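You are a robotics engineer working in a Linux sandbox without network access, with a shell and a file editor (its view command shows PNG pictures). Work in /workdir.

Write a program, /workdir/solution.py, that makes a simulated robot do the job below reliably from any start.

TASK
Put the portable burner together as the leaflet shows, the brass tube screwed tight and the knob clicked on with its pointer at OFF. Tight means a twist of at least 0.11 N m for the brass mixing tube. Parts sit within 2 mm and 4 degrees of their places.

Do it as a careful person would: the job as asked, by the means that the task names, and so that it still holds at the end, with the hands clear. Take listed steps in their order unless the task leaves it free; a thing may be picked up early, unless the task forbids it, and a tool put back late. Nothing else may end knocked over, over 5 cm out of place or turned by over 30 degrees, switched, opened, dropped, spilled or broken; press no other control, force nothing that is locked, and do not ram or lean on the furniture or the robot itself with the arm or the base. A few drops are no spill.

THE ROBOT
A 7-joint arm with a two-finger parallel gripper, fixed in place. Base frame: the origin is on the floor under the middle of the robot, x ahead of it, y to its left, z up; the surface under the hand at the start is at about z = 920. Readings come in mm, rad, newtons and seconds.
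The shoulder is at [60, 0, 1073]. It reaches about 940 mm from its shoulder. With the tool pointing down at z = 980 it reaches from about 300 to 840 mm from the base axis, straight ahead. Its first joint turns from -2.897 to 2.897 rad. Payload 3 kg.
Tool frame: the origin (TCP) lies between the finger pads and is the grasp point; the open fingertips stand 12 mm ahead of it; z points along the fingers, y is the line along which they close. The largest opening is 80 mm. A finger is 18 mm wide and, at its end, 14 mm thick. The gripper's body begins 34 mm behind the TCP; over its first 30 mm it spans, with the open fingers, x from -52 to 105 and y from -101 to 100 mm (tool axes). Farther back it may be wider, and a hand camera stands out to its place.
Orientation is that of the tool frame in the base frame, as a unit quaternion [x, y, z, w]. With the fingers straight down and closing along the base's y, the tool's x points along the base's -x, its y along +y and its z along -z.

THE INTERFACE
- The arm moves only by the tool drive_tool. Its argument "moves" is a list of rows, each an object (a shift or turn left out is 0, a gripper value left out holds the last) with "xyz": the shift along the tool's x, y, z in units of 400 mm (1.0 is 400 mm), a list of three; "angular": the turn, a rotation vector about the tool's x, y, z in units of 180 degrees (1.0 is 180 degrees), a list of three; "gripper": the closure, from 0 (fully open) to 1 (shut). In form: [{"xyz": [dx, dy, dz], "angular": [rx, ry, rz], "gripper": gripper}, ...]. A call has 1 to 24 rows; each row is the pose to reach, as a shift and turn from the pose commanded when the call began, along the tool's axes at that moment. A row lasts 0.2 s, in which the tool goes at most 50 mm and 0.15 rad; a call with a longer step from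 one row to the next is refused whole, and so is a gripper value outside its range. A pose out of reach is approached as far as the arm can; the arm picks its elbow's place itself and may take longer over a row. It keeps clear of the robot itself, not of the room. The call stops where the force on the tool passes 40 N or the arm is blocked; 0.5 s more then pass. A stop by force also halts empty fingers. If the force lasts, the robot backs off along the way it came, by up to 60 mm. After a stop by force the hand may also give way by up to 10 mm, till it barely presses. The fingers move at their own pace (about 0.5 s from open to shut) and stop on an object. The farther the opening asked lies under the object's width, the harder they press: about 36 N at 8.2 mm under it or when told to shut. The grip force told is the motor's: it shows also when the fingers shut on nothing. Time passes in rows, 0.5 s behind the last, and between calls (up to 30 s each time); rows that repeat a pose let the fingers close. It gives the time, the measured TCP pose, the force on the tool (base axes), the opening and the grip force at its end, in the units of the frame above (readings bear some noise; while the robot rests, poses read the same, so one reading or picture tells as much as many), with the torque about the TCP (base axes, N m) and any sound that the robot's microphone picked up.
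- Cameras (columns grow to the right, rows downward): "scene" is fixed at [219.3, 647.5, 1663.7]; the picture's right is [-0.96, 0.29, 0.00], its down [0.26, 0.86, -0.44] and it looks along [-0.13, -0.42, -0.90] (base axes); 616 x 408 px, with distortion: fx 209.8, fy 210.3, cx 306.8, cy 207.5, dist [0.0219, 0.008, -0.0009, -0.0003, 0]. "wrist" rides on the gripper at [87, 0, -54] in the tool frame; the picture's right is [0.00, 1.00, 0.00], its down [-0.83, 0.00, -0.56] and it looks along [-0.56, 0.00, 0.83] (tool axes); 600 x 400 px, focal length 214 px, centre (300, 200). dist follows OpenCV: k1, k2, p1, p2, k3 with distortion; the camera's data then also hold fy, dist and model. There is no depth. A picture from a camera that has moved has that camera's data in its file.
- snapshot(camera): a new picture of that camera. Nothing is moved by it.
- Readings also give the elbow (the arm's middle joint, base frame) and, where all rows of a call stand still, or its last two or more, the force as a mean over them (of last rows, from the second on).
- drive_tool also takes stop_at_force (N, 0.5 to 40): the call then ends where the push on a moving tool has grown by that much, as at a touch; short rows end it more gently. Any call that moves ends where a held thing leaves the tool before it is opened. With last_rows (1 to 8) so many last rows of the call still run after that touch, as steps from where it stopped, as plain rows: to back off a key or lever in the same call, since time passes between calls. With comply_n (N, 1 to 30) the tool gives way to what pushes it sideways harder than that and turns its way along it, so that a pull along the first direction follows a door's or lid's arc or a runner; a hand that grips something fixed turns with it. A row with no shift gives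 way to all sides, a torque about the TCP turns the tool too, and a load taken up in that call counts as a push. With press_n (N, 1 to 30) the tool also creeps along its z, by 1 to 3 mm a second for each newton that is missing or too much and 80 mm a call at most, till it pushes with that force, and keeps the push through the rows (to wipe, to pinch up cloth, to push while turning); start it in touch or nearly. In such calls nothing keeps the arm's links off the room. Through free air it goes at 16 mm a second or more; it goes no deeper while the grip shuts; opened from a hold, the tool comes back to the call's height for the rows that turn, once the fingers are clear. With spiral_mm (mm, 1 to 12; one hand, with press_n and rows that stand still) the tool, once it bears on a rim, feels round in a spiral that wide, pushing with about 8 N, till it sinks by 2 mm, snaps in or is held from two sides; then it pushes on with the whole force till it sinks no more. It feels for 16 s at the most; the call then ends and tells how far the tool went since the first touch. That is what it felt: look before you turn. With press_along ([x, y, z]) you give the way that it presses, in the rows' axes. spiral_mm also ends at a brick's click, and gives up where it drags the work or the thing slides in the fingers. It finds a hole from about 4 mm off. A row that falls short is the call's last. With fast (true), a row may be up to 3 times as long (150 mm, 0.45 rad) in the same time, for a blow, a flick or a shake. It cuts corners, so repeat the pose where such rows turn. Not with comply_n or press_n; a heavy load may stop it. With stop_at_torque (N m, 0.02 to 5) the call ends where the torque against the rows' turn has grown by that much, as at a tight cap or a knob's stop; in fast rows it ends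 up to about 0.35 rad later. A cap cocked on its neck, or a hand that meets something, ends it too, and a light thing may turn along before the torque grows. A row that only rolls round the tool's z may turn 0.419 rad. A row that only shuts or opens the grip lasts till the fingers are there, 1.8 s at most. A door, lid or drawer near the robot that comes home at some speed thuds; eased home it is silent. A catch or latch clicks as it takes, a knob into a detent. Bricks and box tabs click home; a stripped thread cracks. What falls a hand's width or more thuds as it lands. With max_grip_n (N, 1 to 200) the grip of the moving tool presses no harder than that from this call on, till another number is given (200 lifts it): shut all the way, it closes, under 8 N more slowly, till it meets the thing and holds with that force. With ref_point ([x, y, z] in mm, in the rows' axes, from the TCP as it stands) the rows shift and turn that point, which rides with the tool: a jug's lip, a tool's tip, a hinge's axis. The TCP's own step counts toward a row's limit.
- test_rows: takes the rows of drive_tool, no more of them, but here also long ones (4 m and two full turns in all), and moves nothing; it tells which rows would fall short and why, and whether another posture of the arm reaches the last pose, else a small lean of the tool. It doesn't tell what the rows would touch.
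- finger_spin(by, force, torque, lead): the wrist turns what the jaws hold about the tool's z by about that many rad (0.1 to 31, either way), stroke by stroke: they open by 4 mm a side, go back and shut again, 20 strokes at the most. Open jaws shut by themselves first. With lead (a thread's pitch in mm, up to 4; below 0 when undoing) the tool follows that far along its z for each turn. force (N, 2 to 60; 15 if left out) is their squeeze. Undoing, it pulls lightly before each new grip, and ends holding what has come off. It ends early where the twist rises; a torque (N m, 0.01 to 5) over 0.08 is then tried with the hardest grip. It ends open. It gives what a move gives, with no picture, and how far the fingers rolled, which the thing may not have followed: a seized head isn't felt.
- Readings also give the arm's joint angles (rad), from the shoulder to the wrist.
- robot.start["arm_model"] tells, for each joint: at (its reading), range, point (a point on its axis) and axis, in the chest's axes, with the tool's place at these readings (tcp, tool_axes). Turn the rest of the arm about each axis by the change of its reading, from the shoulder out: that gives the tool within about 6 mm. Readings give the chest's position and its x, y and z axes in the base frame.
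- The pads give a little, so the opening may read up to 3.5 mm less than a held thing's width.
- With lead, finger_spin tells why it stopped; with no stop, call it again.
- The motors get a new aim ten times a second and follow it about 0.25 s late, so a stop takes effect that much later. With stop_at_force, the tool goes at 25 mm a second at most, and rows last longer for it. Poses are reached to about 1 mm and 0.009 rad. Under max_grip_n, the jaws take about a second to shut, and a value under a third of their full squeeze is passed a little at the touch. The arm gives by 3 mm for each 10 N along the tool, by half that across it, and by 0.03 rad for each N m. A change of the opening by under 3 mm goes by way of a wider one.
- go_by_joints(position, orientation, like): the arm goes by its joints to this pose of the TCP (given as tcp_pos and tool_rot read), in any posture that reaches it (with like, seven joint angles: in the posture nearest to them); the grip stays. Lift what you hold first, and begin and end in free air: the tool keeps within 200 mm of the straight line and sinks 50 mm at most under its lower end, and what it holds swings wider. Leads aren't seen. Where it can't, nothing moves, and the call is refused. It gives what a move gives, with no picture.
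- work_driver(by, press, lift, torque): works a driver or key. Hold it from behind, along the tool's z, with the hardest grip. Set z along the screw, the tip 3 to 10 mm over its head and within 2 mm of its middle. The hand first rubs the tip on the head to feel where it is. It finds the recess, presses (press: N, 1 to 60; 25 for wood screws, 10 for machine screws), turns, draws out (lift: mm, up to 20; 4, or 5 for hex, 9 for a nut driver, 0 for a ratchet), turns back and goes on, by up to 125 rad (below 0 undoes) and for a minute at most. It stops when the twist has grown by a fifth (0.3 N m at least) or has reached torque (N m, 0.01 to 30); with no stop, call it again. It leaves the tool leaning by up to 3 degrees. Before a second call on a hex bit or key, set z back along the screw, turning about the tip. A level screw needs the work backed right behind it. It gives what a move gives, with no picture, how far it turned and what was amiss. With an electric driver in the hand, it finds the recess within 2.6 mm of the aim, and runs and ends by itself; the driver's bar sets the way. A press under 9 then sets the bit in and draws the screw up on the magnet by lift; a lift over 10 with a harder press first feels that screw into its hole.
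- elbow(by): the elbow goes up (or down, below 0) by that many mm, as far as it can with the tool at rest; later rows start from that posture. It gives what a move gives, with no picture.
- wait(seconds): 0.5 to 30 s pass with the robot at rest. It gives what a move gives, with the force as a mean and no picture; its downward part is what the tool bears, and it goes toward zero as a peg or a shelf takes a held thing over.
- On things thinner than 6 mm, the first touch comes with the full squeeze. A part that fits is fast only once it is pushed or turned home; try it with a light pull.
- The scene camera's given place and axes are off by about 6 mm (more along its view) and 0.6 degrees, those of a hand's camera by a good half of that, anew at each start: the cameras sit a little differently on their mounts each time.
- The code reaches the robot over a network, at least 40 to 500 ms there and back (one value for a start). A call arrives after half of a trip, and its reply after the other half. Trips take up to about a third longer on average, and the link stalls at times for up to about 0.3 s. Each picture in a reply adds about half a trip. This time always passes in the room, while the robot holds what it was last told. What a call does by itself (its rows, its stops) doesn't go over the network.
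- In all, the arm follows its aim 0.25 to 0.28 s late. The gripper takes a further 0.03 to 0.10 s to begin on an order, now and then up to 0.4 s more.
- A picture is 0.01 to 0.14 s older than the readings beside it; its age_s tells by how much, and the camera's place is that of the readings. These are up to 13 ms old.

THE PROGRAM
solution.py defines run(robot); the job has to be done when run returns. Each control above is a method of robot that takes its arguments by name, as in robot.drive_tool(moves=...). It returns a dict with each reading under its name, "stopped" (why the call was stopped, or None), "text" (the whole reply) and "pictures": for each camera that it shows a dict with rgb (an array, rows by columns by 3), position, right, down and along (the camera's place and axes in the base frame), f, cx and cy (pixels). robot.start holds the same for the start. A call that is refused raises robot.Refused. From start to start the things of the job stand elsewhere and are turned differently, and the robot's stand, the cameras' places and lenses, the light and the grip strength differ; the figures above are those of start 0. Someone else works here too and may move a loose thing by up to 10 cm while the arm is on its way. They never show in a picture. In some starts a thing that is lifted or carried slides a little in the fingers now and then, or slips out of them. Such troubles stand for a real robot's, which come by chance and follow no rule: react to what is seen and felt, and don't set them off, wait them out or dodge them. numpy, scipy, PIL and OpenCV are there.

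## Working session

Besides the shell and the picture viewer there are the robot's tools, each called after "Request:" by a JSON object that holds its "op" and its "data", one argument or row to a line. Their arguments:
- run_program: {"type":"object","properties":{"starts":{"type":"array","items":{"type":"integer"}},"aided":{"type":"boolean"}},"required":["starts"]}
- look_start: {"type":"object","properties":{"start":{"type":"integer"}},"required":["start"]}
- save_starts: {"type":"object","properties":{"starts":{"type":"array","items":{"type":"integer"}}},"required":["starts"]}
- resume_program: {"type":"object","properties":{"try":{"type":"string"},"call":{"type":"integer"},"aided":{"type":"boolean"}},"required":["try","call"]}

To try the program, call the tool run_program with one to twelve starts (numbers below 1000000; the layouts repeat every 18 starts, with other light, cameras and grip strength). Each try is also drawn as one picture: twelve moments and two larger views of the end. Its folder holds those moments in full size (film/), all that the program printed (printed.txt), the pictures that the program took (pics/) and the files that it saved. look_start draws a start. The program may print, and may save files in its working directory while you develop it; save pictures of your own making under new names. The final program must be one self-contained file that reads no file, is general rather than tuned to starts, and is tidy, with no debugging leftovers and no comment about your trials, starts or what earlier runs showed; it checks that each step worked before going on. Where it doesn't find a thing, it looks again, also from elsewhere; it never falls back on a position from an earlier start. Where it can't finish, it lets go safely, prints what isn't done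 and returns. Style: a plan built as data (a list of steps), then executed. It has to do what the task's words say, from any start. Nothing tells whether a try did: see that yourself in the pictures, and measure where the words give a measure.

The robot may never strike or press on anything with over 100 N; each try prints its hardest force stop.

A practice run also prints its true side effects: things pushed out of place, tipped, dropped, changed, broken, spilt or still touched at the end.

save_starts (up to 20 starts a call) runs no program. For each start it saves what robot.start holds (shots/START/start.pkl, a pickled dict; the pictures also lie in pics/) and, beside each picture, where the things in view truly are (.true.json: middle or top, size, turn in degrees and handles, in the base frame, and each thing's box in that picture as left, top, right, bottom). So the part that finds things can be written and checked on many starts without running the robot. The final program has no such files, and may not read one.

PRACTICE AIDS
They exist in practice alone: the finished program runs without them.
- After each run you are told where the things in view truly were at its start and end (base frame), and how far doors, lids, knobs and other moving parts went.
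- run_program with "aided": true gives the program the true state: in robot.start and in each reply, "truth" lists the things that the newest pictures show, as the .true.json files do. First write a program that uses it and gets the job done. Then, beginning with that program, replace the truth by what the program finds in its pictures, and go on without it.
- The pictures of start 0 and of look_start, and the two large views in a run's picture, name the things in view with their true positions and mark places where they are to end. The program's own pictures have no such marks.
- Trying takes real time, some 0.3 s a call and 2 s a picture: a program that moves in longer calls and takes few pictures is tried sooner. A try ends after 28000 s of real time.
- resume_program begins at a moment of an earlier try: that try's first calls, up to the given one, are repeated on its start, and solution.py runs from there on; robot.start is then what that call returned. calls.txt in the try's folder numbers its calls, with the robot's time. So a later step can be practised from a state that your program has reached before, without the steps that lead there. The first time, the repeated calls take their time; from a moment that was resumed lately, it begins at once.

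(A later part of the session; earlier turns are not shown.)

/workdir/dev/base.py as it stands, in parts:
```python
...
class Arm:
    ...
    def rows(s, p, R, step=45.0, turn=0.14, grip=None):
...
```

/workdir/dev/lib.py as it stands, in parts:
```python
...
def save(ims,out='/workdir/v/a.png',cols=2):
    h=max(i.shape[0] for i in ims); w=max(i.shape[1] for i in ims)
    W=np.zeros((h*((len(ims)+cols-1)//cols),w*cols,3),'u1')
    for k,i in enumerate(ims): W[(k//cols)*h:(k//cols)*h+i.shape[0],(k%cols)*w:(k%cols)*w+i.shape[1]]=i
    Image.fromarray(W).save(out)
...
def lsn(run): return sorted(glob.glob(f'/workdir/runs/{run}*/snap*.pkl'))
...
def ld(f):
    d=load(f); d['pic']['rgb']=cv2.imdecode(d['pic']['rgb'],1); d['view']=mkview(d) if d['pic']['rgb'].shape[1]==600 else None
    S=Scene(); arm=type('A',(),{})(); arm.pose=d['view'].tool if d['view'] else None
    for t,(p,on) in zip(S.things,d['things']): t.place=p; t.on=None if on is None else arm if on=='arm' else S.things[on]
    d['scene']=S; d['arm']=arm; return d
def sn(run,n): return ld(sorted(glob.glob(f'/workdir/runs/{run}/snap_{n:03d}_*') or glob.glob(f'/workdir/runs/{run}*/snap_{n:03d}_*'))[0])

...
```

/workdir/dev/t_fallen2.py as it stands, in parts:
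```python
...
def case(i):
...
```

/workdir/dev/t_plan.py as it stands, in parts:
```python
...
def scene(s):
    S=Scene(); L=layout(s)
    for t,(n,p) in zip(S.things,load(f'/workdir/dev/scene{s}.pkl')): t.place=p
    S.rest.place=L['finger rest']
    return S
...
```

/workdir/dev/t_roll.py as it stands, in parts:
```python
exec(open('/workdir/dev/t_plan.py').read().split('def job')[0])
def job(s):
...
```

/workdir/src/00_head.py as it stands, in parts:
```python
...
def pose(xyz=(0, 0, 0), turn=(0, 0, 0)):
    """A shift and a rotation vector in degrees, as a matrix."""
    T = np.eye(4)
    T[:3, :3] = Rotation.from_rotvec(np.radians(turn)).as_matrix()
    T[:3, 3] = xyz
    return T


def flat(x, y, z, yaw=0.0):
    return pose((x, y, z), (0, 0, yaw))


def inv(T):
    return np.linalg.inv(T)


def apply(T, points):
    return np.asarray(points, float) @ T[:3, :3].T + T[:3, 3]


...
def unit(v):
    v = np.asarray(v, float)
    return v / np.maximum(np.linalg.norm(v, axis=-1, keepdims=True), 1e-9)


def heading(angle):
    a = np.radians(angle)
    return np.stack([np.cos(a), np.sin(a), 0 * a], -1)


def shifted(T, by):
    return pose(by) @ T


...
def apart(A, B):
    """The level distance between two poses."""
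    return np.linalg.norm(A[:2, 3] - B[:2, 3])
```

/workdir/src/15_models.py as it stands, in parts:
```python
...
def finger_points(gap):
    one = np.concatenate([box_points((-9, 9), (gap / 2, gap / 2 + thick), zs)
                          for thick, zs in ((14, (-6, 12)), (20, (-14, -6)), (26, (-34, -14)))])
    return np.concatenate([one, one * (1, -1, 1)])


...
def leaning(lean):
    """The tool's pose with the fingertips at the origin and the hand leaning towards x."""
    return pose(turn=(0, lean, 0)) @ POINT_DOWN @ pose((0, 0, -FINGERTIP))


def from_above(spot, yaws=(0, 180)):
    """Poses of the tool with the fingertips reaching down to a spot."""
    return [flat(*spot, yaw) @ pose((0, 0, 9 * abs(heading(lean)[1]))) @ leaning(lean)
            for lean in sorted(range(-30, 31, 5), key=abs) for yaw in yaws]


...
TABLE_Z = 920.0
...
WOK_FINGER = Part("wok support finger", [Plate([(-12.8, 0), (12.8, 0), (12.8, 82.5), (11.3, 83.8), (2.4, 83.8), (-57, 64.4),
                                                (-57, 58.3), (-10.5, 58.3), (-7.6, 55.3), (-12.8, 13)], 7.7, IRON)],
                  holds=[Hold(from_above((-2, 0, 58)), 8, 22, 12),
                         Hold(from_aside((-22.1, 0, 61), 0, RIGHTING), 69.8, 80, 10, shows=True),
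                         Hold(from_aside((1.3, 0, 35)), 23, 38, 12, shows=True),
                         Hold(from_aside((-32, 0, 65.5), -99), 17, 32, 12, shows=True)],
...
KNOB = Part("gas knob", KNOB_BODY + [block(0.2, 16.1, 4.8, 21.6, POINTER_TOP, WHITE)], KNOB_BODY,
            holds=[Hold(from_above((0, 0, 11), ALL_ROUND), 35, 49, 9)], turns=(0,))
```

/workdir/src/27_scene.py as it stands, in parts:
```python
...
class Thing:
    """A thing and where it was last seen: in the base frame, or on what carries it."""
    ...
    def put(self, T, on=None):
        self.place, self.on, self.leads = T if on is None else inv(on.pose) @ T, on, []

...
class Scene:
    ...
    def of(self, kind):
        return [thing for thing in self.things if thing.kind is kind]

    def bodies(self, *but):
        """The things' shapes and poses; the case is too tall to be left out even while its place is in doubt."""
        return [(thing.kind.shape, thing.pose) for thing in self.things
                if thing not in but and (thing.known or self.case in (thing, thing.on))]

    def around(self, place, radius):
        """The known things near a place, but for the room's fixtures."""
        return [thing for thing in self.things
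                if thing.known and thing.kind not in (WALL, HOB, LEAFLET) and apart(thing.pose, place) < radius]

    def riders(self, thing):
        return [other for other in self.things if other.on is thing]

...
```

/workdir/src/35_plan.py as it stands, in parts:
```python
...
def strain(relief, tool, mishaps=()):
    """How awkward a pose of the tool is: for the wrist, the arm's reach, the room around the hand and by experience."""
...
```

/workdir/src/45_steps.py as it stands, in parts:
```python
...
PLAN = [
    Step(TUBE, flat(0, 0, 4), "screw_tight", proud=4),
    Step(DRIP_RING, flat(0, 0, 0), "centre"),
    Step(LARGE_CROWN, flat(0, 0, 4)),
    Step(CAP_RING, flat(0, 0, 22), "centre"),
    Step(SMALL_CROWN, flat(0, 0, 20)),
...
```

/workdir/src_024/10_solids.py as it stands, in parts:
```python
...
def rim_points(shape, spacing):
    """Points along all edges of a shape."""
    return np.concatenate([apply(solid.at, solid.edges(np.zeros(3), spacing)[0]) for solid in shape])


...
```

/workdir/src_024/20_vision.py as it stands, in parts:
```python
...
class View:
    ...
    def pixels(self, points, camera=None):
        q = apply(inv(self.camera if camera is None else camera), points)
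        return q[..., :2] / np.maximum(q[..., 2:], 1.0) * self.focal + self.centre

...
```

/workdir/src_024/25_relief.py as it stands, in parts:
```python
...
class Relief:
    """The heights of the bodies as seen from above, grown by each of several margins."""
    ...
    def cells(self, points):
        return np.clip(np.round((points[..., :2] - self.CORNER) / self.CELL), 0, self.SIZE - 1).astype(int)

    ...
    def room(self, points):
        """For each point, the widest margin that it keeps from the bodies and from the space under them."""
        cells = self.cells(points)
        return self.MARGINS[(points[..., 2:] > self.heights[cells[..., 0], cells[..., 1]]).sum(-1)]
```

```bash
cd /workdir; cp -r src src_028; ls runs/028_start8/snap* | sed -n 20,70p | xargs -n1 basename | tr '\n' ' '; echo; grep -n -E "SETBACK|MOVED|FALLEN|search |judge|=====" runs/028_start8/log.txt | sed -n 30,90p | cut -c1-200
```

```text
snap_070_centre-fit_part.pkl snap_073_fit_part-advance.pkl snap_076_approach-pick_up.pkl snap_078_pick_up-fit_part.pkl snap_088_bring_over-touch_down.pkl snap_093_check_hold-set_down.pkl snap_096_fit_part-advance.pkl snap_098_approach-pick_up.pkl snap_100_pick_up-fit_part.pkl snap_109_bring_over-touch_down.pkl snap_114_check_hold-set_down.pkl snap_117_fit_part-advance.pkl snap_119_approach-pick_up.pkl snap_121_pick_up-fit_part.pkl snap_129_bring_over-touch_down.pkl snap_136_fit_part-advance.pkl snap_138_approach-pick_up.pkl snap_140_pick_up-fit_part.pkl snap_149_look_at-spot.pkl snap_151_approach-pick_up.pkl snap_153_pick_up-fit_part.pkl snap_162_bring_over-touch_down.pkl snap_169_bring_over-touch_down.pkl snap_179_look_at-spot.pkl snap_181_approach-pick_up.pkl snap_183_pick_up-fit_part.pkl snap_192_bring_over-touch_down.pkl snap_201_bring_over-touch_down.pkl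 snap_208_look_at-spot.pkl snap_210_look_at-spot.pkl snap_212_look_at-spot.pkl snap_214_look_at-spot.pkl snap_216_look_at-spot.pkl snap_218_look_at-spot.pkl 
119:===== large burner crown
123:    judge large burner crown [550.2 438.8] moved 0.4 share 1.00/413 TRUE-me [ 0.8 -0.8  0. ] yaw 104 tilt 0
124:    judge cap ring [465.  570.6] moved 1.0 share 0.80/194 TRUE-me [-0.  -0.6  0. ] yaw -174 tilt 0
128:    judge large burner crown [550.6 438.4] moved 0.9 share 0.85/372 TRUE-me [ 0.4 -0.4  0. ] yaw 104 tilt 0
140:    judge case [592.8  55.1] moved 0.5 share 0.88/183 TRUE-me [ 0.1 -0.4  0. ] yaw -0 tilt 0
151:    judge case [592.9  55. ] moved 0.1 share 0.85/173 TRUE-me [ 0.1 -0.3  0. ] yaw -0 tilt 0
153:===== cap ring
156:    judge cap ring [465.4 570.2] moved 0.5 share 0.81/210 TRUE-me [-0.4 -0.2  0. ] yaw -174 tilt 0
160:    judge cap ring [465.2 569.9] moved 0.4 share 0.82/198 TRUE-me [-0.2  0.1  0. ] yaw -174 tilt 0
171:    judge case [592.9  55. ] moved 0.1 share 0.97/168 TRUE-me [ 0.  -0.3  0. ] yaw -0 tilt 0
183:    judge case [592.4  55. ] moved 0.5 share 0.98/175 TRUE-me [ 0.5 -0.4  0. ] yaw -0 tilt 0
185:===== small burner crown
188:    judge case [592.1  55.1] moved 0.3 share 0.82/113 TRUE-me [ 0.8 -0.4  0. ] yaw -1 tilt 0
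189:    judge finger rest [ 603.9 -223.5] moved 0.6 share 0.86/493 TRUE-me [ 0.1 -0.5  0. ] yaw -0 tilt 0
190:    judge small burner crown [ 691.6 -121.3] moved 1.7 share 0.88/57 TRUE-me [0.4 0.3 0. ] yaw -167 tilt 0
194:    judge small burner crown [ 691.5 -121.4] moved 1.6 share 0.98/58 TRUE-me [0.5 0.4 0. ] yaw -167 tilt 0
204:    judge case [592.6  55.4] moved 0.4 share 0.91/235 TRUE-me [ 0.3 -0.7  0. ] yaw -0 tilt 0
213:    MOVED small burner crown [593.0, 54.0, 1052.0] -> [592.0, 55.0, 1012.0] yaw 172.0 172.0 tilt 0
214:    judge case [592.5  55.5] moved 0.2 share 0.91/244 TRUE-me [ 0.4 -0.8  0. ] yaw -0 tilt 0
216:===== small burner cap
219:    judge finger rest [ 603.9 -223.7] moved 0.4 share 0.80/239 TRUE-me [ 0.1 -0.3  0. ] yaw -0 tilt 0
220:    judge gas knob [ 424.9 -241.9] moved 0.7 share 0.96/93 TRUE-me [ 0.1 -0.1  0. ] yaw -1 tilt 0
221:    judge small burner cap [ 471.6 -338.7] moved 0.3 share 1.00/64 TRUE-me [0.4 0.7 0. ] yaw -178 tilt 0
225:    judge small burner cap [ 471.9 -338.6] moved 0.3 share 1.00/78 TRUE-me [0.1 0.6 0. ] yaw -178 tilt 0
233:SETBACK ('stopped in row 5: the held thing left the tool',)
234:===== small burner cap
237:    MOVED small burner cap [472.0, -338.0, 927.0] -> [424.0, -310.0, 927.0] yaw 88.0 10.0 tilt 180
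238:    search small burner cap True [ 424.3 -309.9] TRUE-me [-0.3 -0.1  0. ] yaw 119 tilt 180
241:    judge finger rest [ 605.3 -222.4] moved 1.8 share 0.68/339 TRUE-me [-1.3 -1.6  0. ] yaw -0 tilt 0
242:    judge gas knob [ 425.5 -241.5] moved 0.8 share 1.00/74 TRUE-me [-0.5 -0.5  0. ] yaw -1 tilt 0
243:    judge small burner cap [ 423.4 -311.5] moved 1.8 share 0.76/63 TRUE-me [0.6 1.5 0. ] yaw 119 tilt 180
247:    judge small burner cap [ 421.4 -311.6] moved 3.4 share 0.45/78 TRUE-me [2.6 1.6 0. ] yaw 119 tilt 180
258:    judge case [592.7  55.1] moved 0.5 share 0.90/172 TRUE-me [ 0.3 -0.4  0. ] yaw -0 tilt 0
270:    judge case [592.6  55.1] moved 0.1 share 0.91/171 TRUE-me [ 0.4 -0.4  0. ] yaw -0 tilt 0
280:SETBACK ("it doesn't go into its place",)
283:SETBACK ('stopped in row 13: the held thing left the tool',)
284:===== small burner cap
287:    MOVED small burner cap [595.0, 57.0, 1068.0] -> [537.0, 280.0, 927.0] yaw 14.0 35.0 tilt 180
288:    search small burner cap True [535.5 281.3] TRUE-me [ 1.5 -1.3  0. ] yaw -49 tilt 180
291:    judge small burner cap [536.3 278.9] moved 2.5 share 0.79/63 TRUE-me [0.7 1.1 0. ] yaw -49 tilt 180
295:    judge small burner cap [535.  278.3] moved 3.0 share 0.48/71 TRUE-me [2.  1.7 0. ] yaw -49 tilt 180
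306:    judge case [592.6  55.2] moved 0.1 share 0.84/192 TRUE-me [ 0.4 -0.5  0. ] yaw -0 tilt 0
320:    judge case [592.5  55. ] moved 0.2 share 0.89/193 TRUE-me [ 0.5 -0.3  0. ] yaw -0 tilt 0
329:SETBACK ('it has slipped from the fingers',)
330:===== small burner cap
333:    MOVED small burner cap [594.0, 56.0, 1066.0] -> [610.0, 77.0, 1029.0] yaw 33.0 37.0 tilt 152
334:    search small burner cap False
337:    search small burner cap False
340:    search small burner cap False
343:    search small burner cap False
346:    search small burner cap False
349:    search small burner cap True [659.3 235.4] TRUE-me [ -49.3 -158.4   91. ] yaw -9 tilt 152
350:SETBACK ('there is no room for the hand',)
351:===== small burner cap
352:SETBACK ('there is no room for the hand',)
353:===== small burner cap
354:SETBACK ('there is no room for the hand',)
355:===== small burner cap
356:SETBACK ('there is no room for the hand',)
```

```bash
cd /workdir; grep -n -E "SETBACK|MOVED|FALLEN|search |judge|=====| look " runs/028_start41/log.txt | sed -n '/===== gas knob/,$p' | head -70 | cut -c1-200
```

```text
388:===== gas knob
390:241 look approach<pick_up
391:    judge finger rest [ 752.4 -267.1] moved 2.1 share 0.59/132 TRUE-me [-0.4 -1.9  0. ] yaw -0 tilt 0
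392:    judge gas knob [ 661.6 -281.1] moved 0.6 share 1.00/88 TRUE-me [0.4 0.1 0. ] yaw -1 tilt 0
395:243 look pick_up<fit_part
396:    judge gas knob [ 661.7 -280.8] moved 0.7 share 0.92/103 TRUE-me [ 0.3 -0.2  0. ] yaw -1 tilt 0
405:SETBACK ('stopped in row 13: the held thing left the tool',)
406:===== gas knob
408:253 look look_at<spot
409:    MOVED gas knob [662.0, -281.0, 931.0] -> [642.0, -173.0, 931.0] yaw 3.0 150.0 tilt 180
410:    search gas knob False
412:255 look look_at<spot
413:    search gas knob False
415:257 look look_at<spot
416:    search gas knob False
418:259 look look_at<spot
419:    search gas knob False
421:261 look look_at<spot
422:    search gas knob False
424:263 look look_at<spot
425:    search gas knob False
427:265 look look_at<spot
428:    search gas knob False
430:267 look look_at<spot
431:    search gas knob False
433:269 look look_at<spot
434:    search gas knob False
438:    FALLEN gas knob True tilts 1 [ 642.4 -173.9  921.5] r[   0.7   -0.6 -104.2] TRUE-me [-0.4  0.9 -1.5] yaw -16 tilt 180 cpu 76
440:271 look approach<pick_up
441:    judge case [619.5  -0.2] moved 0.5 share 1.00/103 TRUE-me [0.5 0.2 0. ] yaw 0 tilt 0
442:    judge finger rest [ 752.4 -269.2] moved 0.2 share 0.70/88 TRUE-me [-0.4  0.2  0. ] yaw -0 tilt 0
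443:    judge gas knob [ 642.1 -170.3] moved 3.6 share 0.49/73 TRUE-me [-0.1 -2.7 -1.5] yaw 73 tilt 180
446:273 look pick_up<fit_part
447:    judge gas knob [ 641.5 -173.1] moved 1.2 share 0.67/103 TRUE-me [ 0.5  0.1 -1.5] yaw -31 tilt 180
456:282 look bring_over<touch_down
458:    judge case [619.8  -0.5] moved 0.1 share 0.93/118 TRUE-me [0.2 0.5 0. ] yaw 0 tilt 0
464:288 look bring_over<touch_down
466:    judge case [619.8  -0.5] moved 0.0 share 1.00/88 TRUE-me [0.2 0.5 0. ] yaw -0 tilt 0
470:SETBACK ("it doesn't go into its place",)
474:295 look bring_over<touch_down
481:===== gas knob
485:304 look approach<pick_up
486:    judge gas knob [558.7 399.3] moved 0.6 share 0.68/74
489:306 look pick_up<fit_part
490:    judge gas knob [557.3 399.7] moved 2.1 share 0.70/103
499:315 look bring_over<touch_down
501:    judge case [619.7  -0.6] moved 0.2 share 1.00/79 TRUE-me [0.3 0.6 0. ] yaw 0 tilt 0
513:SETBACK ("it doesn't click on",)
517:327 look bring_over<touch_down
524:===== gas knob
527:335 look approach<pick_up
528:    judge gas knob [560.8 400.3] moved 2.2 share 0.76/72
531:337 look pick_up<fit_part
532:    judge gas knob [561.9 400.7] moved 3.3 share 0.67/102
542:347 look bring_over<touch_down
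544:    judge case [619.3  -0.6] moved 0.3 share 1.00/74 TRUE-me [0.7 0.6 0. ] yaw 0 tilt 0
550:353 look bring_over<touch_down
552:    judge case [619.4  -0.2] moved 0.4 share 0.98/60 TRUE-me [0.6 0.2 0. ] yaw -0 tilt 0
555:SETBACK ("it doesn't go into its place",)
559:359 look bring_over<touch_down
566:===== gas knob
569:367 look approach<pick_up
570:    MOVED gas knob [560.0, 399.0, 972.0] -> [559.0, 398.0, 931.0] yaw -3.0 -162.0 tilt 180
571:    judge gas knob [558.8 398.8] moved 0.4 share 0.68/93 TRUE-me [ 0.2 -0.8  0. ] yaw 26 tilt 180
574:369 look pick_up<fit_part
575:    judge gas knob [559.1 399.7] moved 0.8 share 0.62/103 TRUE-me [-0.1 -1.7  0. ] yaw 12 tilt 180
583:377 look bring_over<touch_down
585:    judge case [619.8  -0.6] moved 0.7 share 0.92/118 TRUE-me [0.2 0.6 0. ] yaw 0 tilt 0
592:384 look bring_over<touch_down
594:    judge case [619.9  -0.4] moved 0.2 share 0.99/76 TRUE-me [0.1 0.4 0. ] yaw -0 tilt 0
```

```bash
cd /workdir; export OMP_NUM_THREADS=1 OPENBLAS_NUM_THREADS=1; cat > /tmp/a.py <<'E'
exec(open('/workdir/dev/lib.py').read())
ims=[]
def crop(run,n,name):
    d=sn(run,n); v=d['view']; t=[t for t in d['truth'] if t['name']==name][0]
    p=v.pixels(np.array(t['centre'],float)); r=int(32*v.focal/np.linalg.norm(np.array(t['centre'])-v.eye))
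    x,y=p.astype(int); im=v.rgb[max(y-r,0):y+r,max(x-r,0):x+r]; im=(255*(im/255)**(1/1.5)).astype('u1')
    ims.append(cv2.resize(im,(260,260),interpolation=cv2.INTER_CUBIC))
for n in (138,140,151,153,181,183): crop('028_start8',n,'small burner cap')
for n in (241,243,271,273,367,369): crop('028_start41',n,'gas knob')
save(ims,cols=6)
E
python3 /tmp/a.py
```

```text
(no output)
```

View /workdir/v/a.png

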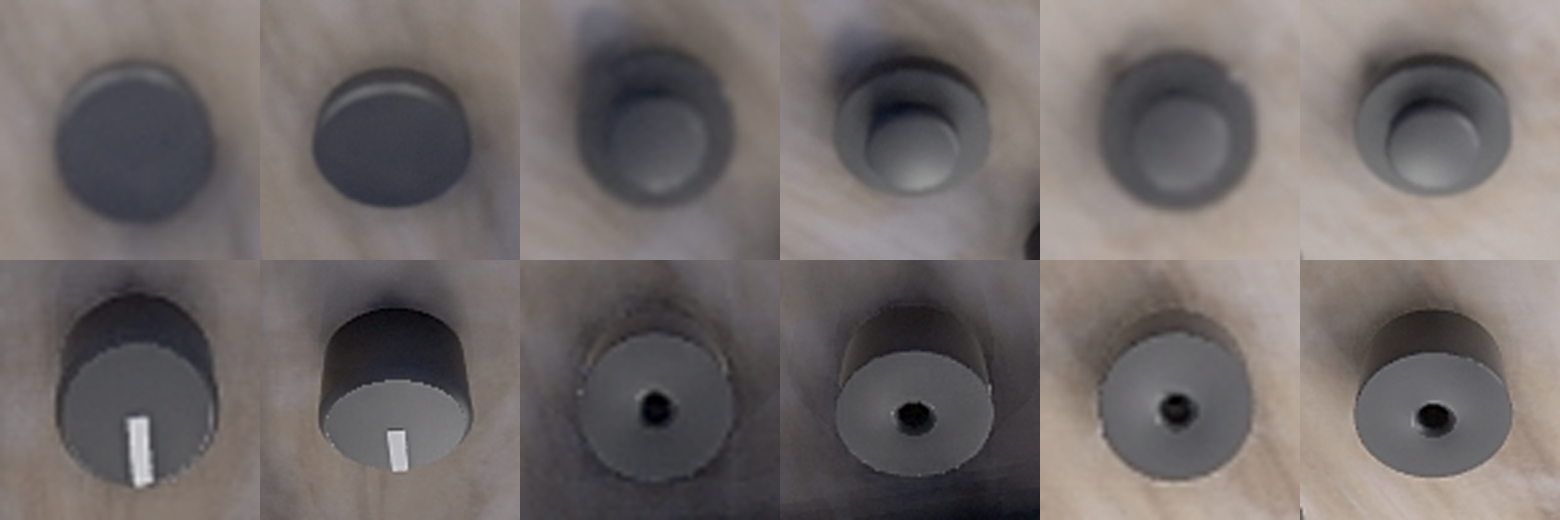

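```bash
cd /workdir; cat dev/drops.py | head -30; for d in runs/0{18,19,20,22,24,28}_*; do n=$(grep -c -E "SETBACK.*(left the tool|slipped)" $d/log.txt 2>/dev/null); echo -n "$(basename $d):$n "; done; echo; cat dev/t_plan.py | head -40
```

```text
import glob,re,sys
for f in sorted(glob.glob(f'/workdir/runs/{sys.argv[1]}*/log.txt')):
    L=open(f).read().split('\n'); part=None; lifts=0
    for i,l in enumerate(L):
        if l.startswith('====='): part=l[6:]
        if 'draw_up<pick_up' in l: lifts+=1
        if l.startswith('SETBACK') and ('left the tool' in l or 'slipped' in l):
            p=[re.search(r'p=\[(.*?)\]',x).group(1).split() for x in L[max(i-8,0):i] if ' p=[' in x][-1]
            rest=L[i+1:]; end=next((k for k,x in enumerate(rest) if 'draw_up' in x or 'STUCK' in x),len(rest)); rest=rest[:end+1]
            mv=[x for x in rest if 'MOVED '+part in x]; fl=[x for x in rest if 'FALLEN' in x]; sb=sum('SETBACK' in x for x in rest)
            print(f[14:-8],f'lift{lifts}',part[-12:],[round(float(a)) for a in p],re.sub(r'.*-> ','',mv[0]).replace('.0','') if mv else '-',f'fallen{len(fl)} setbacks{sb}','STUCK' if 'STUCK' in rest[-1] else '')
018_start36:0 018_start39:0 018_start40:0 018_start41:1 018_start43:0 018_start44:0 018_start45:0 018_start48:0 018_start49:0 018_start50:2 018_start51:2 018_start53:0 019_start39:0 019_start41:0 019_start50:0 019_start51:1 019_start57:0 019_start58:0 019_start59:0 019_start61:0 019_start63:1 019_start66:0 019_start71:0 019_start8:1 020_start41:1 020_start50:2 020_start58:0 020_start59:1 020_start60:0 020_start61:0 020_start62:1 020_start64:1 020_start66:0 020_start67:0 020_start71:0 020_start8:2 022_start0:1 022_start1:0 022_start10:0 022_start17:0 022_start2:0 022_start21:1 022_start3:1 022_start4:4 022_start5:0 022_start6:2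 022_start7:0 022_start9:1 024_start21:0 024_start3:2 024_start4:0 024_start41:1 024_start50:1 024_start59:1 024_start6:0 024_start62:1 024_start63:1 024_start7:1 024_start8:2 024_start9:0 028_start3:0 028_start4:2 028_start41:4 028_start72:0 028_start73:0 028_start74:2 028_start75:0 028_start76:0 028_start77:2 028_start78:0 028_start79:0 028_start8:3 
exec(open('/workdir/dev/lib.py').read())
def scene(s):
    S=Scene(); L=layout(s)
    for t,(n,p) in zip(S.things,load(f'/workdir/dev/scene{s}.pkl')): t.place=p
    S.rest.place=L['finger rest']
    return S
def job(s):
    S=scene(s); out=[]; done=[]; t0=time.process_time(); J=Job.__new__(Job); J.scene=S; J.case=S.case; J.vacated=[]; rng=np.random.default_rng(s)
    def chain(ts,seat):
        o=''
        for k in range(4):
            try: g=J.easiest(ts,seat)
            except Setback: return o+'NONE',ts[0]
            t=g.thing; o+=f"{g.cost:.0f}/{180-tilt_of(g.tool()):.0f}"+'.*+'[t.kind.holds.index(g.hold)].strip('.')
            if t.pose[2,3]<TABLE_Z+1: J.vacated.append(flat(*t.pose[:2,3],920))
            t.put(g.seat.pose,g.seat.on); ts=[t]
            if g.seat.on: return o,t
            o+='>' if tilt_of(t.pose)>45 or t.kind is not WOK_FINGER else '^'
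        return o+'LOOP',t
    for st in PLAN:
        kind=st.part; seat=Thing(kind,st.seat,S.case); ts=[t for t in S.of(kind) if t not in done]
        if kind is WOK_FINGER and FALL:
            ts=[J.easiest(ts,seat).thing]; R=Relief(S.bodies(ts[0])); W=kind.ways_to_lie(15)[24:]
            while True:
                a=rng.random(); at=a*S.rest.pose[:2,3]+(1-a)*seat.pose[:2,3]+rng.normal(0,50,2); T=flat(*at,0)@W[rng.integers(48)]; rim=rim_points(kind.shape,5)
                T=shifted(T,(0,0,-R.fall(apply(T,rim))))
                if min(abs(T[2,3]-3.85-np.array([920,978])))<1.5 and R.room(apply(T,rim)+(0,0,3*(T[2,3]>960))).min()>0: break
            ts[0].put(T); out.append('c' if T[2,3]>960 else 't')
        o,t=chain(ts,seat); out.append(o); done.append(t); t.put(seat.pose,S.case)
    return f"{s%18:2d} "+' '.join(out)+f" {time.process_time()-t0:.0f}s"
FALL='f' in sys.argv
if __name__=='__main__':
  from multiprocessing import Pool
  with Pool(2) as p:
    for r in p.imap(job,[int(a) for a in sys.argv[1:] if a!='f'] or range(18,36)): print(r,flush=True)
```

```bash
cd /workdir; for r in 018 019 020 022 024 028; do python3 dev/drops.py $r; done
```

```text
018_start41 lift0 burner crown [588, 54, 1064] [593, 188, 932] yaw -76 -93 tilt 0 fallen0 setbacks1 
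018_start50 lift0 cap ring [396, 586, 1040] [448, 439, 927] yaw 5 -8 tilt 0 fallen0 setbacks2 
018_start50 lift0 cap ring [422, 273, 1046] [448, 439, 927] yaw 5 -8 tilt 0 fallen0 setbacks1 
018_start51 lift0 cap ring [356, 437, 1053] [267, 549, 927] yaw -94 -122 tilt 0 fallen0 setbacks5 
018_start51 lift0 burner crown [450, 425, 1092] [560, 460, 934] yaw -23 -7 tilt 0 fallen0 setbacks4 
019_start51 lift11 gas knob [443, 284, 1117] [546, 234, 931] yaw 42 -8 tilt 0 fallen0 setbacks0 
019_start63 lift11 l burner cap [768, -289, 1064] - fallen0 setbacks0 
019_start8 lift5 burner crown [695, -122, 1090] [714, -254, 934] yaw 99 -146 tilt 0 fallen0 setbacks0 
020_start41 lift4 cap ring [581, 543, 1039] [592, 535, 927] yaw 145 154 tilt 0 fallen0 setbacks0 
020_start50 lift11 pport finger [529, 100, 1091] - fallen3 setbacks0 
020_start50 lift18 pport finger [386, 410, 967] - fallen1 setbacks0 
020_start59 lift4 cap ring [580, 542, 959] - fallen0 setbacks0 
020_start62 lift6 l burner cap [472, -336, 1042] - fallen0 setbacks0 
020_start64 lift3 burner crown [321, 450, 1067] [211, 554, 932] yaw 157 143 tilt 0 fallen0 setbacks0 
020_start8 lift2 drip ring [422, 297, 1065] [403, 303, 928] yaw -90 -91 tilt 0 fallen0 setbacks0 
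020_start8 lift5 cap ring [617, 28, 1053] [591, 59, 1013] yaw 92 38 tilt 0 fallen3 setbacks7 STUCK
022_start0 lift6 cap ring [580, -78, 1037] - fallen1 setbacks1 STUCK
022_start21 lift7 LAY 1 [647, 314, 1014] - fallen1 setbacks0 
022_start3 lift13 LAY 3 [14, 698, 1003] - fallen1 setbacks0 
022_start4 lift4 cap ring [274, 606, 1052] [181, 746, 927] yaw -143 -152 tilt 0 fallen0 setbacks0 
022_start4 lift10 LAY 2 [160, 615, 1138] - fallen1 setbacks0 
022_start4 lift13 ARM HOLD [83, 662, 1040] - fallen1 setbacks0 
022_start4 lift17 gas knob [176, 589, 1111] [184, 609, 931] yaw 138 -35 tilt 0 fallen0 setbacks0 
022_start6 lift6 l burner cap [637, -20, 1072] [711, -165, 927] yaw 153 146 tilt 0 fallen0 setbacks0 
022_start6 lift8 LAY 1 [579, -65, 1090] - fallen2 setbacks0 
022_start9 lift13 LAY 3 [587, 125, 1117] - fallen11 setbacks0 
024_start3 lift5 burner crown [635, 165, 1065] [688, 149, 937] yaw -116 -95 tilt 90 fallen0 setbacks1 
024_start3 lift6 burner crown [448, 341, 1072] [523, 262, 936] yaw 75 -46 tilt 90 fallen0 setbacks5 STUCK
024_start41 lift8 pport finger [733, -192, 1140] - fallen18 setbacks0 STUCK
024_start50 lift8 pport finger [578, -200, 1140] - fallen1 setbacks0 
024_start59 lift6 l burner cap [594, -208, 1042] - fallen0 setbacks0 
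024_start62 lift5 burner crown [696, -122, 1065] [691, -110, 934] yaw 99 104 tilt 0 fallen0 setbacks0 
024_start63 lift3 burner crown [554, 240, 1066] [569, 396, 932] yaw -98 -102 tilt 0 fallen0 setbacks0 
024_start7 lift11 gas knob [438, -178, 1116] [452, -244, 931] yaw 123 110 tilt 0 fallen0 setbacks0 
024_start8 lift4 cap ring [574, 225, 1055] [539, 258, 927] yaw 92 39 tilt 0 fallen0 setbacks0 
024_start8 lift5 cap ring [546, 161, 1051] [563, 214, 951] yaw 39 40 tilt 38 fallen1 setbacks0 
028_start4 lift1  mixing tube [522, 250, 963] - fallen0 setbacks0 
028_start4 lift7 l burner cap [477, 448, 1076] [533, 339, 927] yaw -156 -59 tilt 0 fallen0 setbacks7 STUCK
028_start41 lift4 cap ring [592, 169, 1055] [625, 326, 927] yaw 145 124 tilt 0 fallen0 setbacks0 
028_start41 lift6 burner crown [608, -344, 1065] - fallen0 setbacks0 
028_start41 lift13 gas knob [530, -52, 1116] [642, -173, 931] yaw 3 150 tilt 180 fallen1 setbacks0 
028_start41 lift18 gas knob [550, 353, 1114] [536, 184, 931] yaw -178 -77 tilt 180 fallen1 setbacks0 
028_start74 lift5 burner crown [745, -243, 1065] [778, -289, 937] yaw -150 -110 tilt 90 fallen0 setbacks0 
028_start74 lift7 burner crown [413, 79, 1039] [323, 179, 937] yaw 0 2 tilt 90 fallen0 setbacks0 
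028_start77 lift5 burner crown [609, -344, 1065] [624, -357, 934] yaw -76 -72 tilt 0 fallen0 setbacks0 
028_start77 lift7 l burner cap [595, -208, 1040] [586, -202, 927] yaw -105 -103 tilt 0 fallen0 setbacks0 
028_start8 lift6 l burner cap [472, -339, 1040] [424, -310, 927] yaw 88 10 tilt 180 fallen0 setbacks0 
028_start8 lift7 l burner cap [492, 442, 1064] [537, 280, 927] yaw 14 35 tilt 180 fallen0 setbacks0 
028_start8 lift8 l burner cap [594, 60, 1064] [610, 77, 1029] yaw 33 37 tilt 152 fallen0 setbacks4 STUCK
```

```bash
cd /workdir; export OMP_NUM_THREADS=1 OPENBLAS_NUM_THREADS=1; ls runs/028_start4/snap* | tail -4; tail -32 runs/028_start4/log.txt | head -20 | cut -c1-180; cat > /tmp/a.py <<'E'
exec(open('/workdir/dev/lib.py').read())
f=lsn('028_start4')[-1]; d=ld(f); v=d['view']
im=(255*(v.rgb/255)**(1/1.3)).astype('u1')
S=d['scene']; R=Relief(S.bodies()); c=R.cells(np.array([533,339,0])); H=R.floor[c[0]-100:c[0]+100,c[1]-100:c[1]+100]
H=cv2.applyColorMap(np.clip((H-920)*2.5,0,255).astype('u1'),cv2.COLORMAP_JET)[::-1,::-1,::-1].copy(); cv2.circle(H,(100,100),9,(255,255,255),1)
save([im,cv2.resize(H,(400,400))])
E
python3 /tmp/a.py
```

```text
runs/028_start4/snap_150_fit_part-advance.pkl
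runs/028_start4/snap_152_approach-pick_up.pkl
runs/028_start4/snap_154_pick_up-fit_part.pkl
runs/028_start4/snap_164_look_at-spot.pkl
153  403.9 drive_ pick_up<fit_part n7  p=[736.3 150.1 978.6] F=[ 0.4  0.2 -1.2] gap=51.7 q3=-0.0 
154 look pick_up<fit_part
    judge small burner cap [739.3 149.2] moved 0.3 share 1.00/71 TRUE-me [-0.3 -0.2  0. ] yaw -111 tilt 0
155  406.4 drive_ pick_up<fit_part n5  p=[738.1 150.6 957.5] F=[-0.3 -0.1  0.3] gap=51.7 q3=-0.0 
156  408.8 drive_ pick_up<fit_part n7 {'stop_at_force': 6} p=[738.  150.7 937.7] F=[-0.4 -0.2 -0.1] gap=51.7 q3=-0.0 
157  410.1 drive_ settle<pick_up n2  p=[738.  150.7 937.9] F=[ 0.1 -0.4  0.3] gap=51.7 q3=-0.0 
158  411.4 drive_ settle<pick_up n2  p=[737.3 149.6 938. ] F=[ 0.9 -0.1  0.3] gap=51.7 q3=-0.0 
159  413.2 drive_ open_to<pick_up n1  p=[737.2 149.7 938.2] F=[ 0.6 -0.1 -0.5] gap=36.7 q3=-0.0 
160  415.6 drive_ draw_up<pick_up n6 {'stop_at_force': 12} p=[738.1 149.1 958.4] F=[-0.1 -0.2 -1. ] gap=36.7 q3=-0.0 
161  418.1 drive_ travel<bring_over n6  p=[ 738.1  146.9 1065.5] F=[-0.4 -0.5 -1.5] gap=36.7 q3=-0.0 
162  422.3 drive_ travel<bring_over n18  p=[ 476.7  448.5 1076.3] F=[-0.8  0.8  0. ] gap=0.0 q3=0.4 stopped in row 17: the held thing left the tool; the commanded pose is now the m
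SETBACK ('stopped in row 17: the held thing left the tool',)
===== small burner cap
163  425.4 drive_ travel<look_at n8  p=[ 448.3  424.  1150.7] F=[-0.6  0.7  0.1] gap=0.0 q3=0.4 
164 look look_at<spot
    MOVED small burner cap [739.0, 149.0, 927.0] -> [533.0, 339.0, 927.0] yaw -156.0 -59.0 tilt 0
    search small burner cap True [533.4 339.5] TRUE-me [-0.4 -0.5  0. ] yaw -141 tilt 0
SETBACK ('there is no room for the hand',)
===== small burner cap
SETBACK ('there is no room for the hand',)
```

View /workdir/v/a.png

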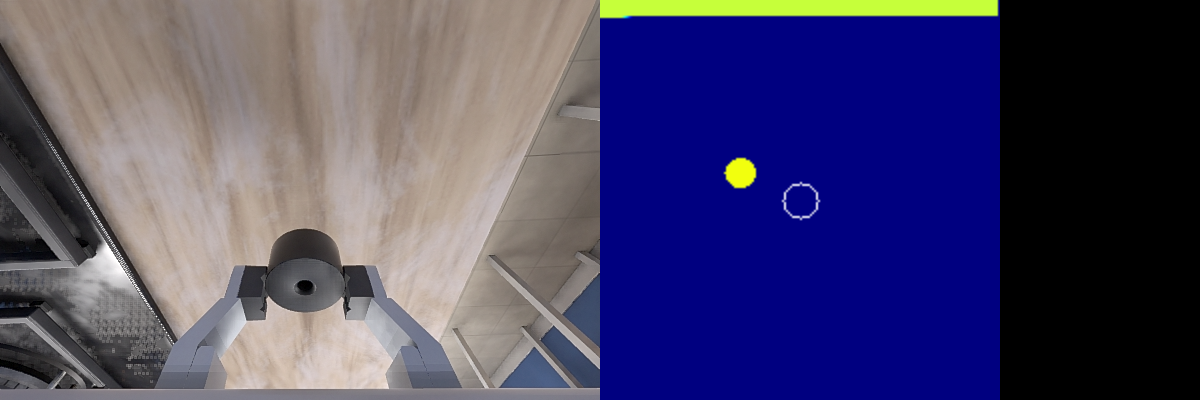

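```bash
cd /workdir; export OMP_NUM_THREADS=1 OPENBLAS_NUM_THREADS=1; sed -i "s/f=lsn('028_start4')\[-1\]; d=ld(f)/d=sn('028_start4',164)/" /tmp/a.py; python3 /tmp/a.py
```

```text
(no output)
```

View /workdir/v/a.png

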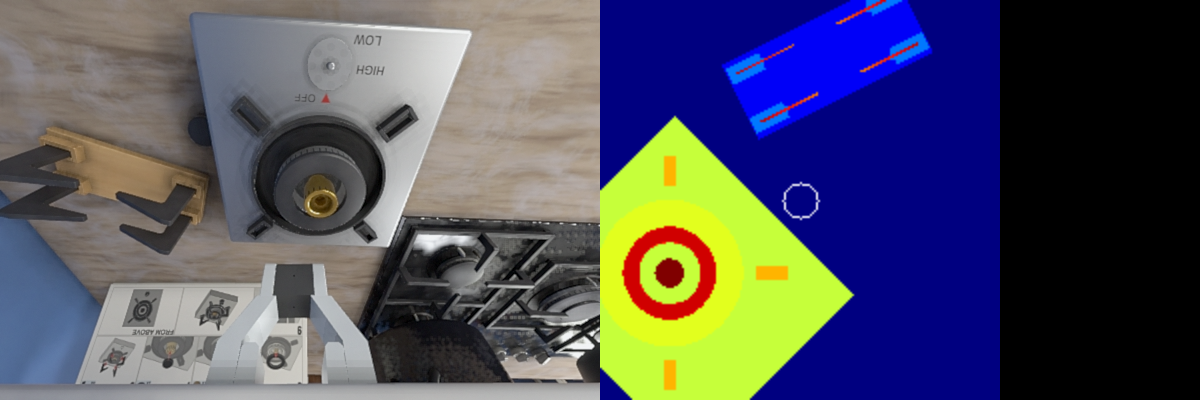

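```bash
cd /workdir; export OMP_NUM_THREADS=1 OPENBLAS_NUM_THREADS=1; cat > dev/t_room.py <<'E'
exec(open('/workdir/dev/t_plan.py').read().split('def job')[0])
def pickable(S,t,grips,opening,but=()):
    relief,unbuilt=Relief(S.bodies(t,*but)),Relief(S.bodies(t,*S.riders(S.case),*but)); F=finger_points(opening)
    for g in grips:
        for a in range(0,360,5):
            T=t.pose@flat(0,0,0,a)@g; P=apply(T,F)
            if P[:,2].min()<TABLE_Z+1 or not unbuilt.room(P).min(): continue
            if strain(relief,T)<np.inf: return True
    return False
def job(s):
    S=scene(s); out=[]; rng=np.random.default_rng(s); woks=S.of(WOK_FINGER)
    for st in PLAN:
        kind=st.part; seat=Thing(kind,st.seat,S.case)
        if kind is WOK_FINGER: woks.pop().put(seat.pose,S.case); continue
        t=S.of(kind)[0]; home=t.pose; R=Relief(S.bodies(t)); rim=rim_points(kind.shape,5); h=kind.holds[0]; G=h.grips if kind is not KNOB else from_above((0,0,11),(0,))
        for k in range(N):
            while True:
                a=rng.random(); at=a*home[:2,3]+(1-a)*seat.pose[:2,3]+rng.normal(0,70,2); T=flat(*at,920)
                for push in range(40):
                    if R.room(apply(T,rim)).min()>0: break
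                    if apart(T,S.case.pose)<105: break
                    T=shifted(T,3*unit((T-S.case.pose)[:3,3]*(1,1,0)))
                if R.room(apply(T,rim)).min()>0: break
            t.put(T); r=pickable(S,t,G,h.opening)
            row=[s%18,kind.name,r]
            if not r:
                loose=[o for o in S.around(T,250) if o is not t and isinstance(o.kind,Part) and o.on is not S.case]
                spot=inv(G[0]@pose((0,0,12)))@[0,0,0,1]; spot=(G[0]@pose((0,0,12)))[:3,3]
                wide=[flat(*spot,y)@pose((0,0,9*abs(heading(l)[1])))@leaning(l) for l in (35,40,45,50,55) for y in (0,180)]
                side=[flat(*spot,y)@pose((0,0,9*abs(heading(l)[1])+3),(b,0,0))@leaning(l) for l in (0,15,-15,30) for b in (-8,8) for y in (0,)]
                row+=[pickable(S,t,G,h.width+5),pickable(S,t,G,h.opening,loose),pickable(S,t,wide,h.width+6),pickable(S,t,side,h.width+6),np.linalg.norm(T[:2,3]-(60,0)).round(),apply(inv(S.case.pose),T[:3,3])[:2].round()]
            out.append(row)
        t.put(seat.pose,S.case)
    return out
N=8
from multiprocessing import Pool
with Pool(2) as p: rows=sum(p.map(job,range(18,36)),[])
pickle.dump(rows,open('/tmp/rows.pkl','wb'))
for n in dict.fromkeys(r[1] for r in rows):
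    r=[x for x in rows if x[1]==n]; bad=[x for x in r if not x[2]]
    print(n,len(r),'bad',len(bad),'narrow/unblock/wide/side',np.sum([x[3:7] for x in bad],0),'none',sum(not any(x[3:7]) for x in bad))
for x in rows:
    if not x[2] and not any(x[3:7]): print(x[0],x[1],x[7],x[8])
E
time python3 dev/t_room.py
```

```text
brass mixing tube 144 bad 17 narrow/unblock/wide/side [ 0 13  1 10] none 1
drip ring 144 bad 0 narrow/unblock/wide/side 0.0 none 0
large burner crown 144 bad 0 narrow/unblock/wide/side 0.0 none 0
cap ring 144 bad 1 narrow/unblock/wide/side [0 0 1 1] none 0
small burner crown 144 bad 3 narrow/unblock/wide/side [1 2 0 2] none 0
small burner cap 144 bad 12 narrow/unblock/wide/side [0 7 1 5] none 5
gas knob 144 bad 3 narrow/unblock/wide/side [1 0 0 2] none 1
1 small burner cap 499.0 [-140.   68.]
1 gas knob 226.0 [  45. -170.]
7 small burner cap 941.0 [439. 343.]
11 small burner cap 292.0 [  -1. -168.]
11 small burner cap 551.0 [172.  63.]
16 small burner cap 251.0 [ -30. -170.]
17 brass mixing tube 306.0 [ -12. -162.]
real	2m56.341s
user	4m49.010s
sys	0m38.402s
```

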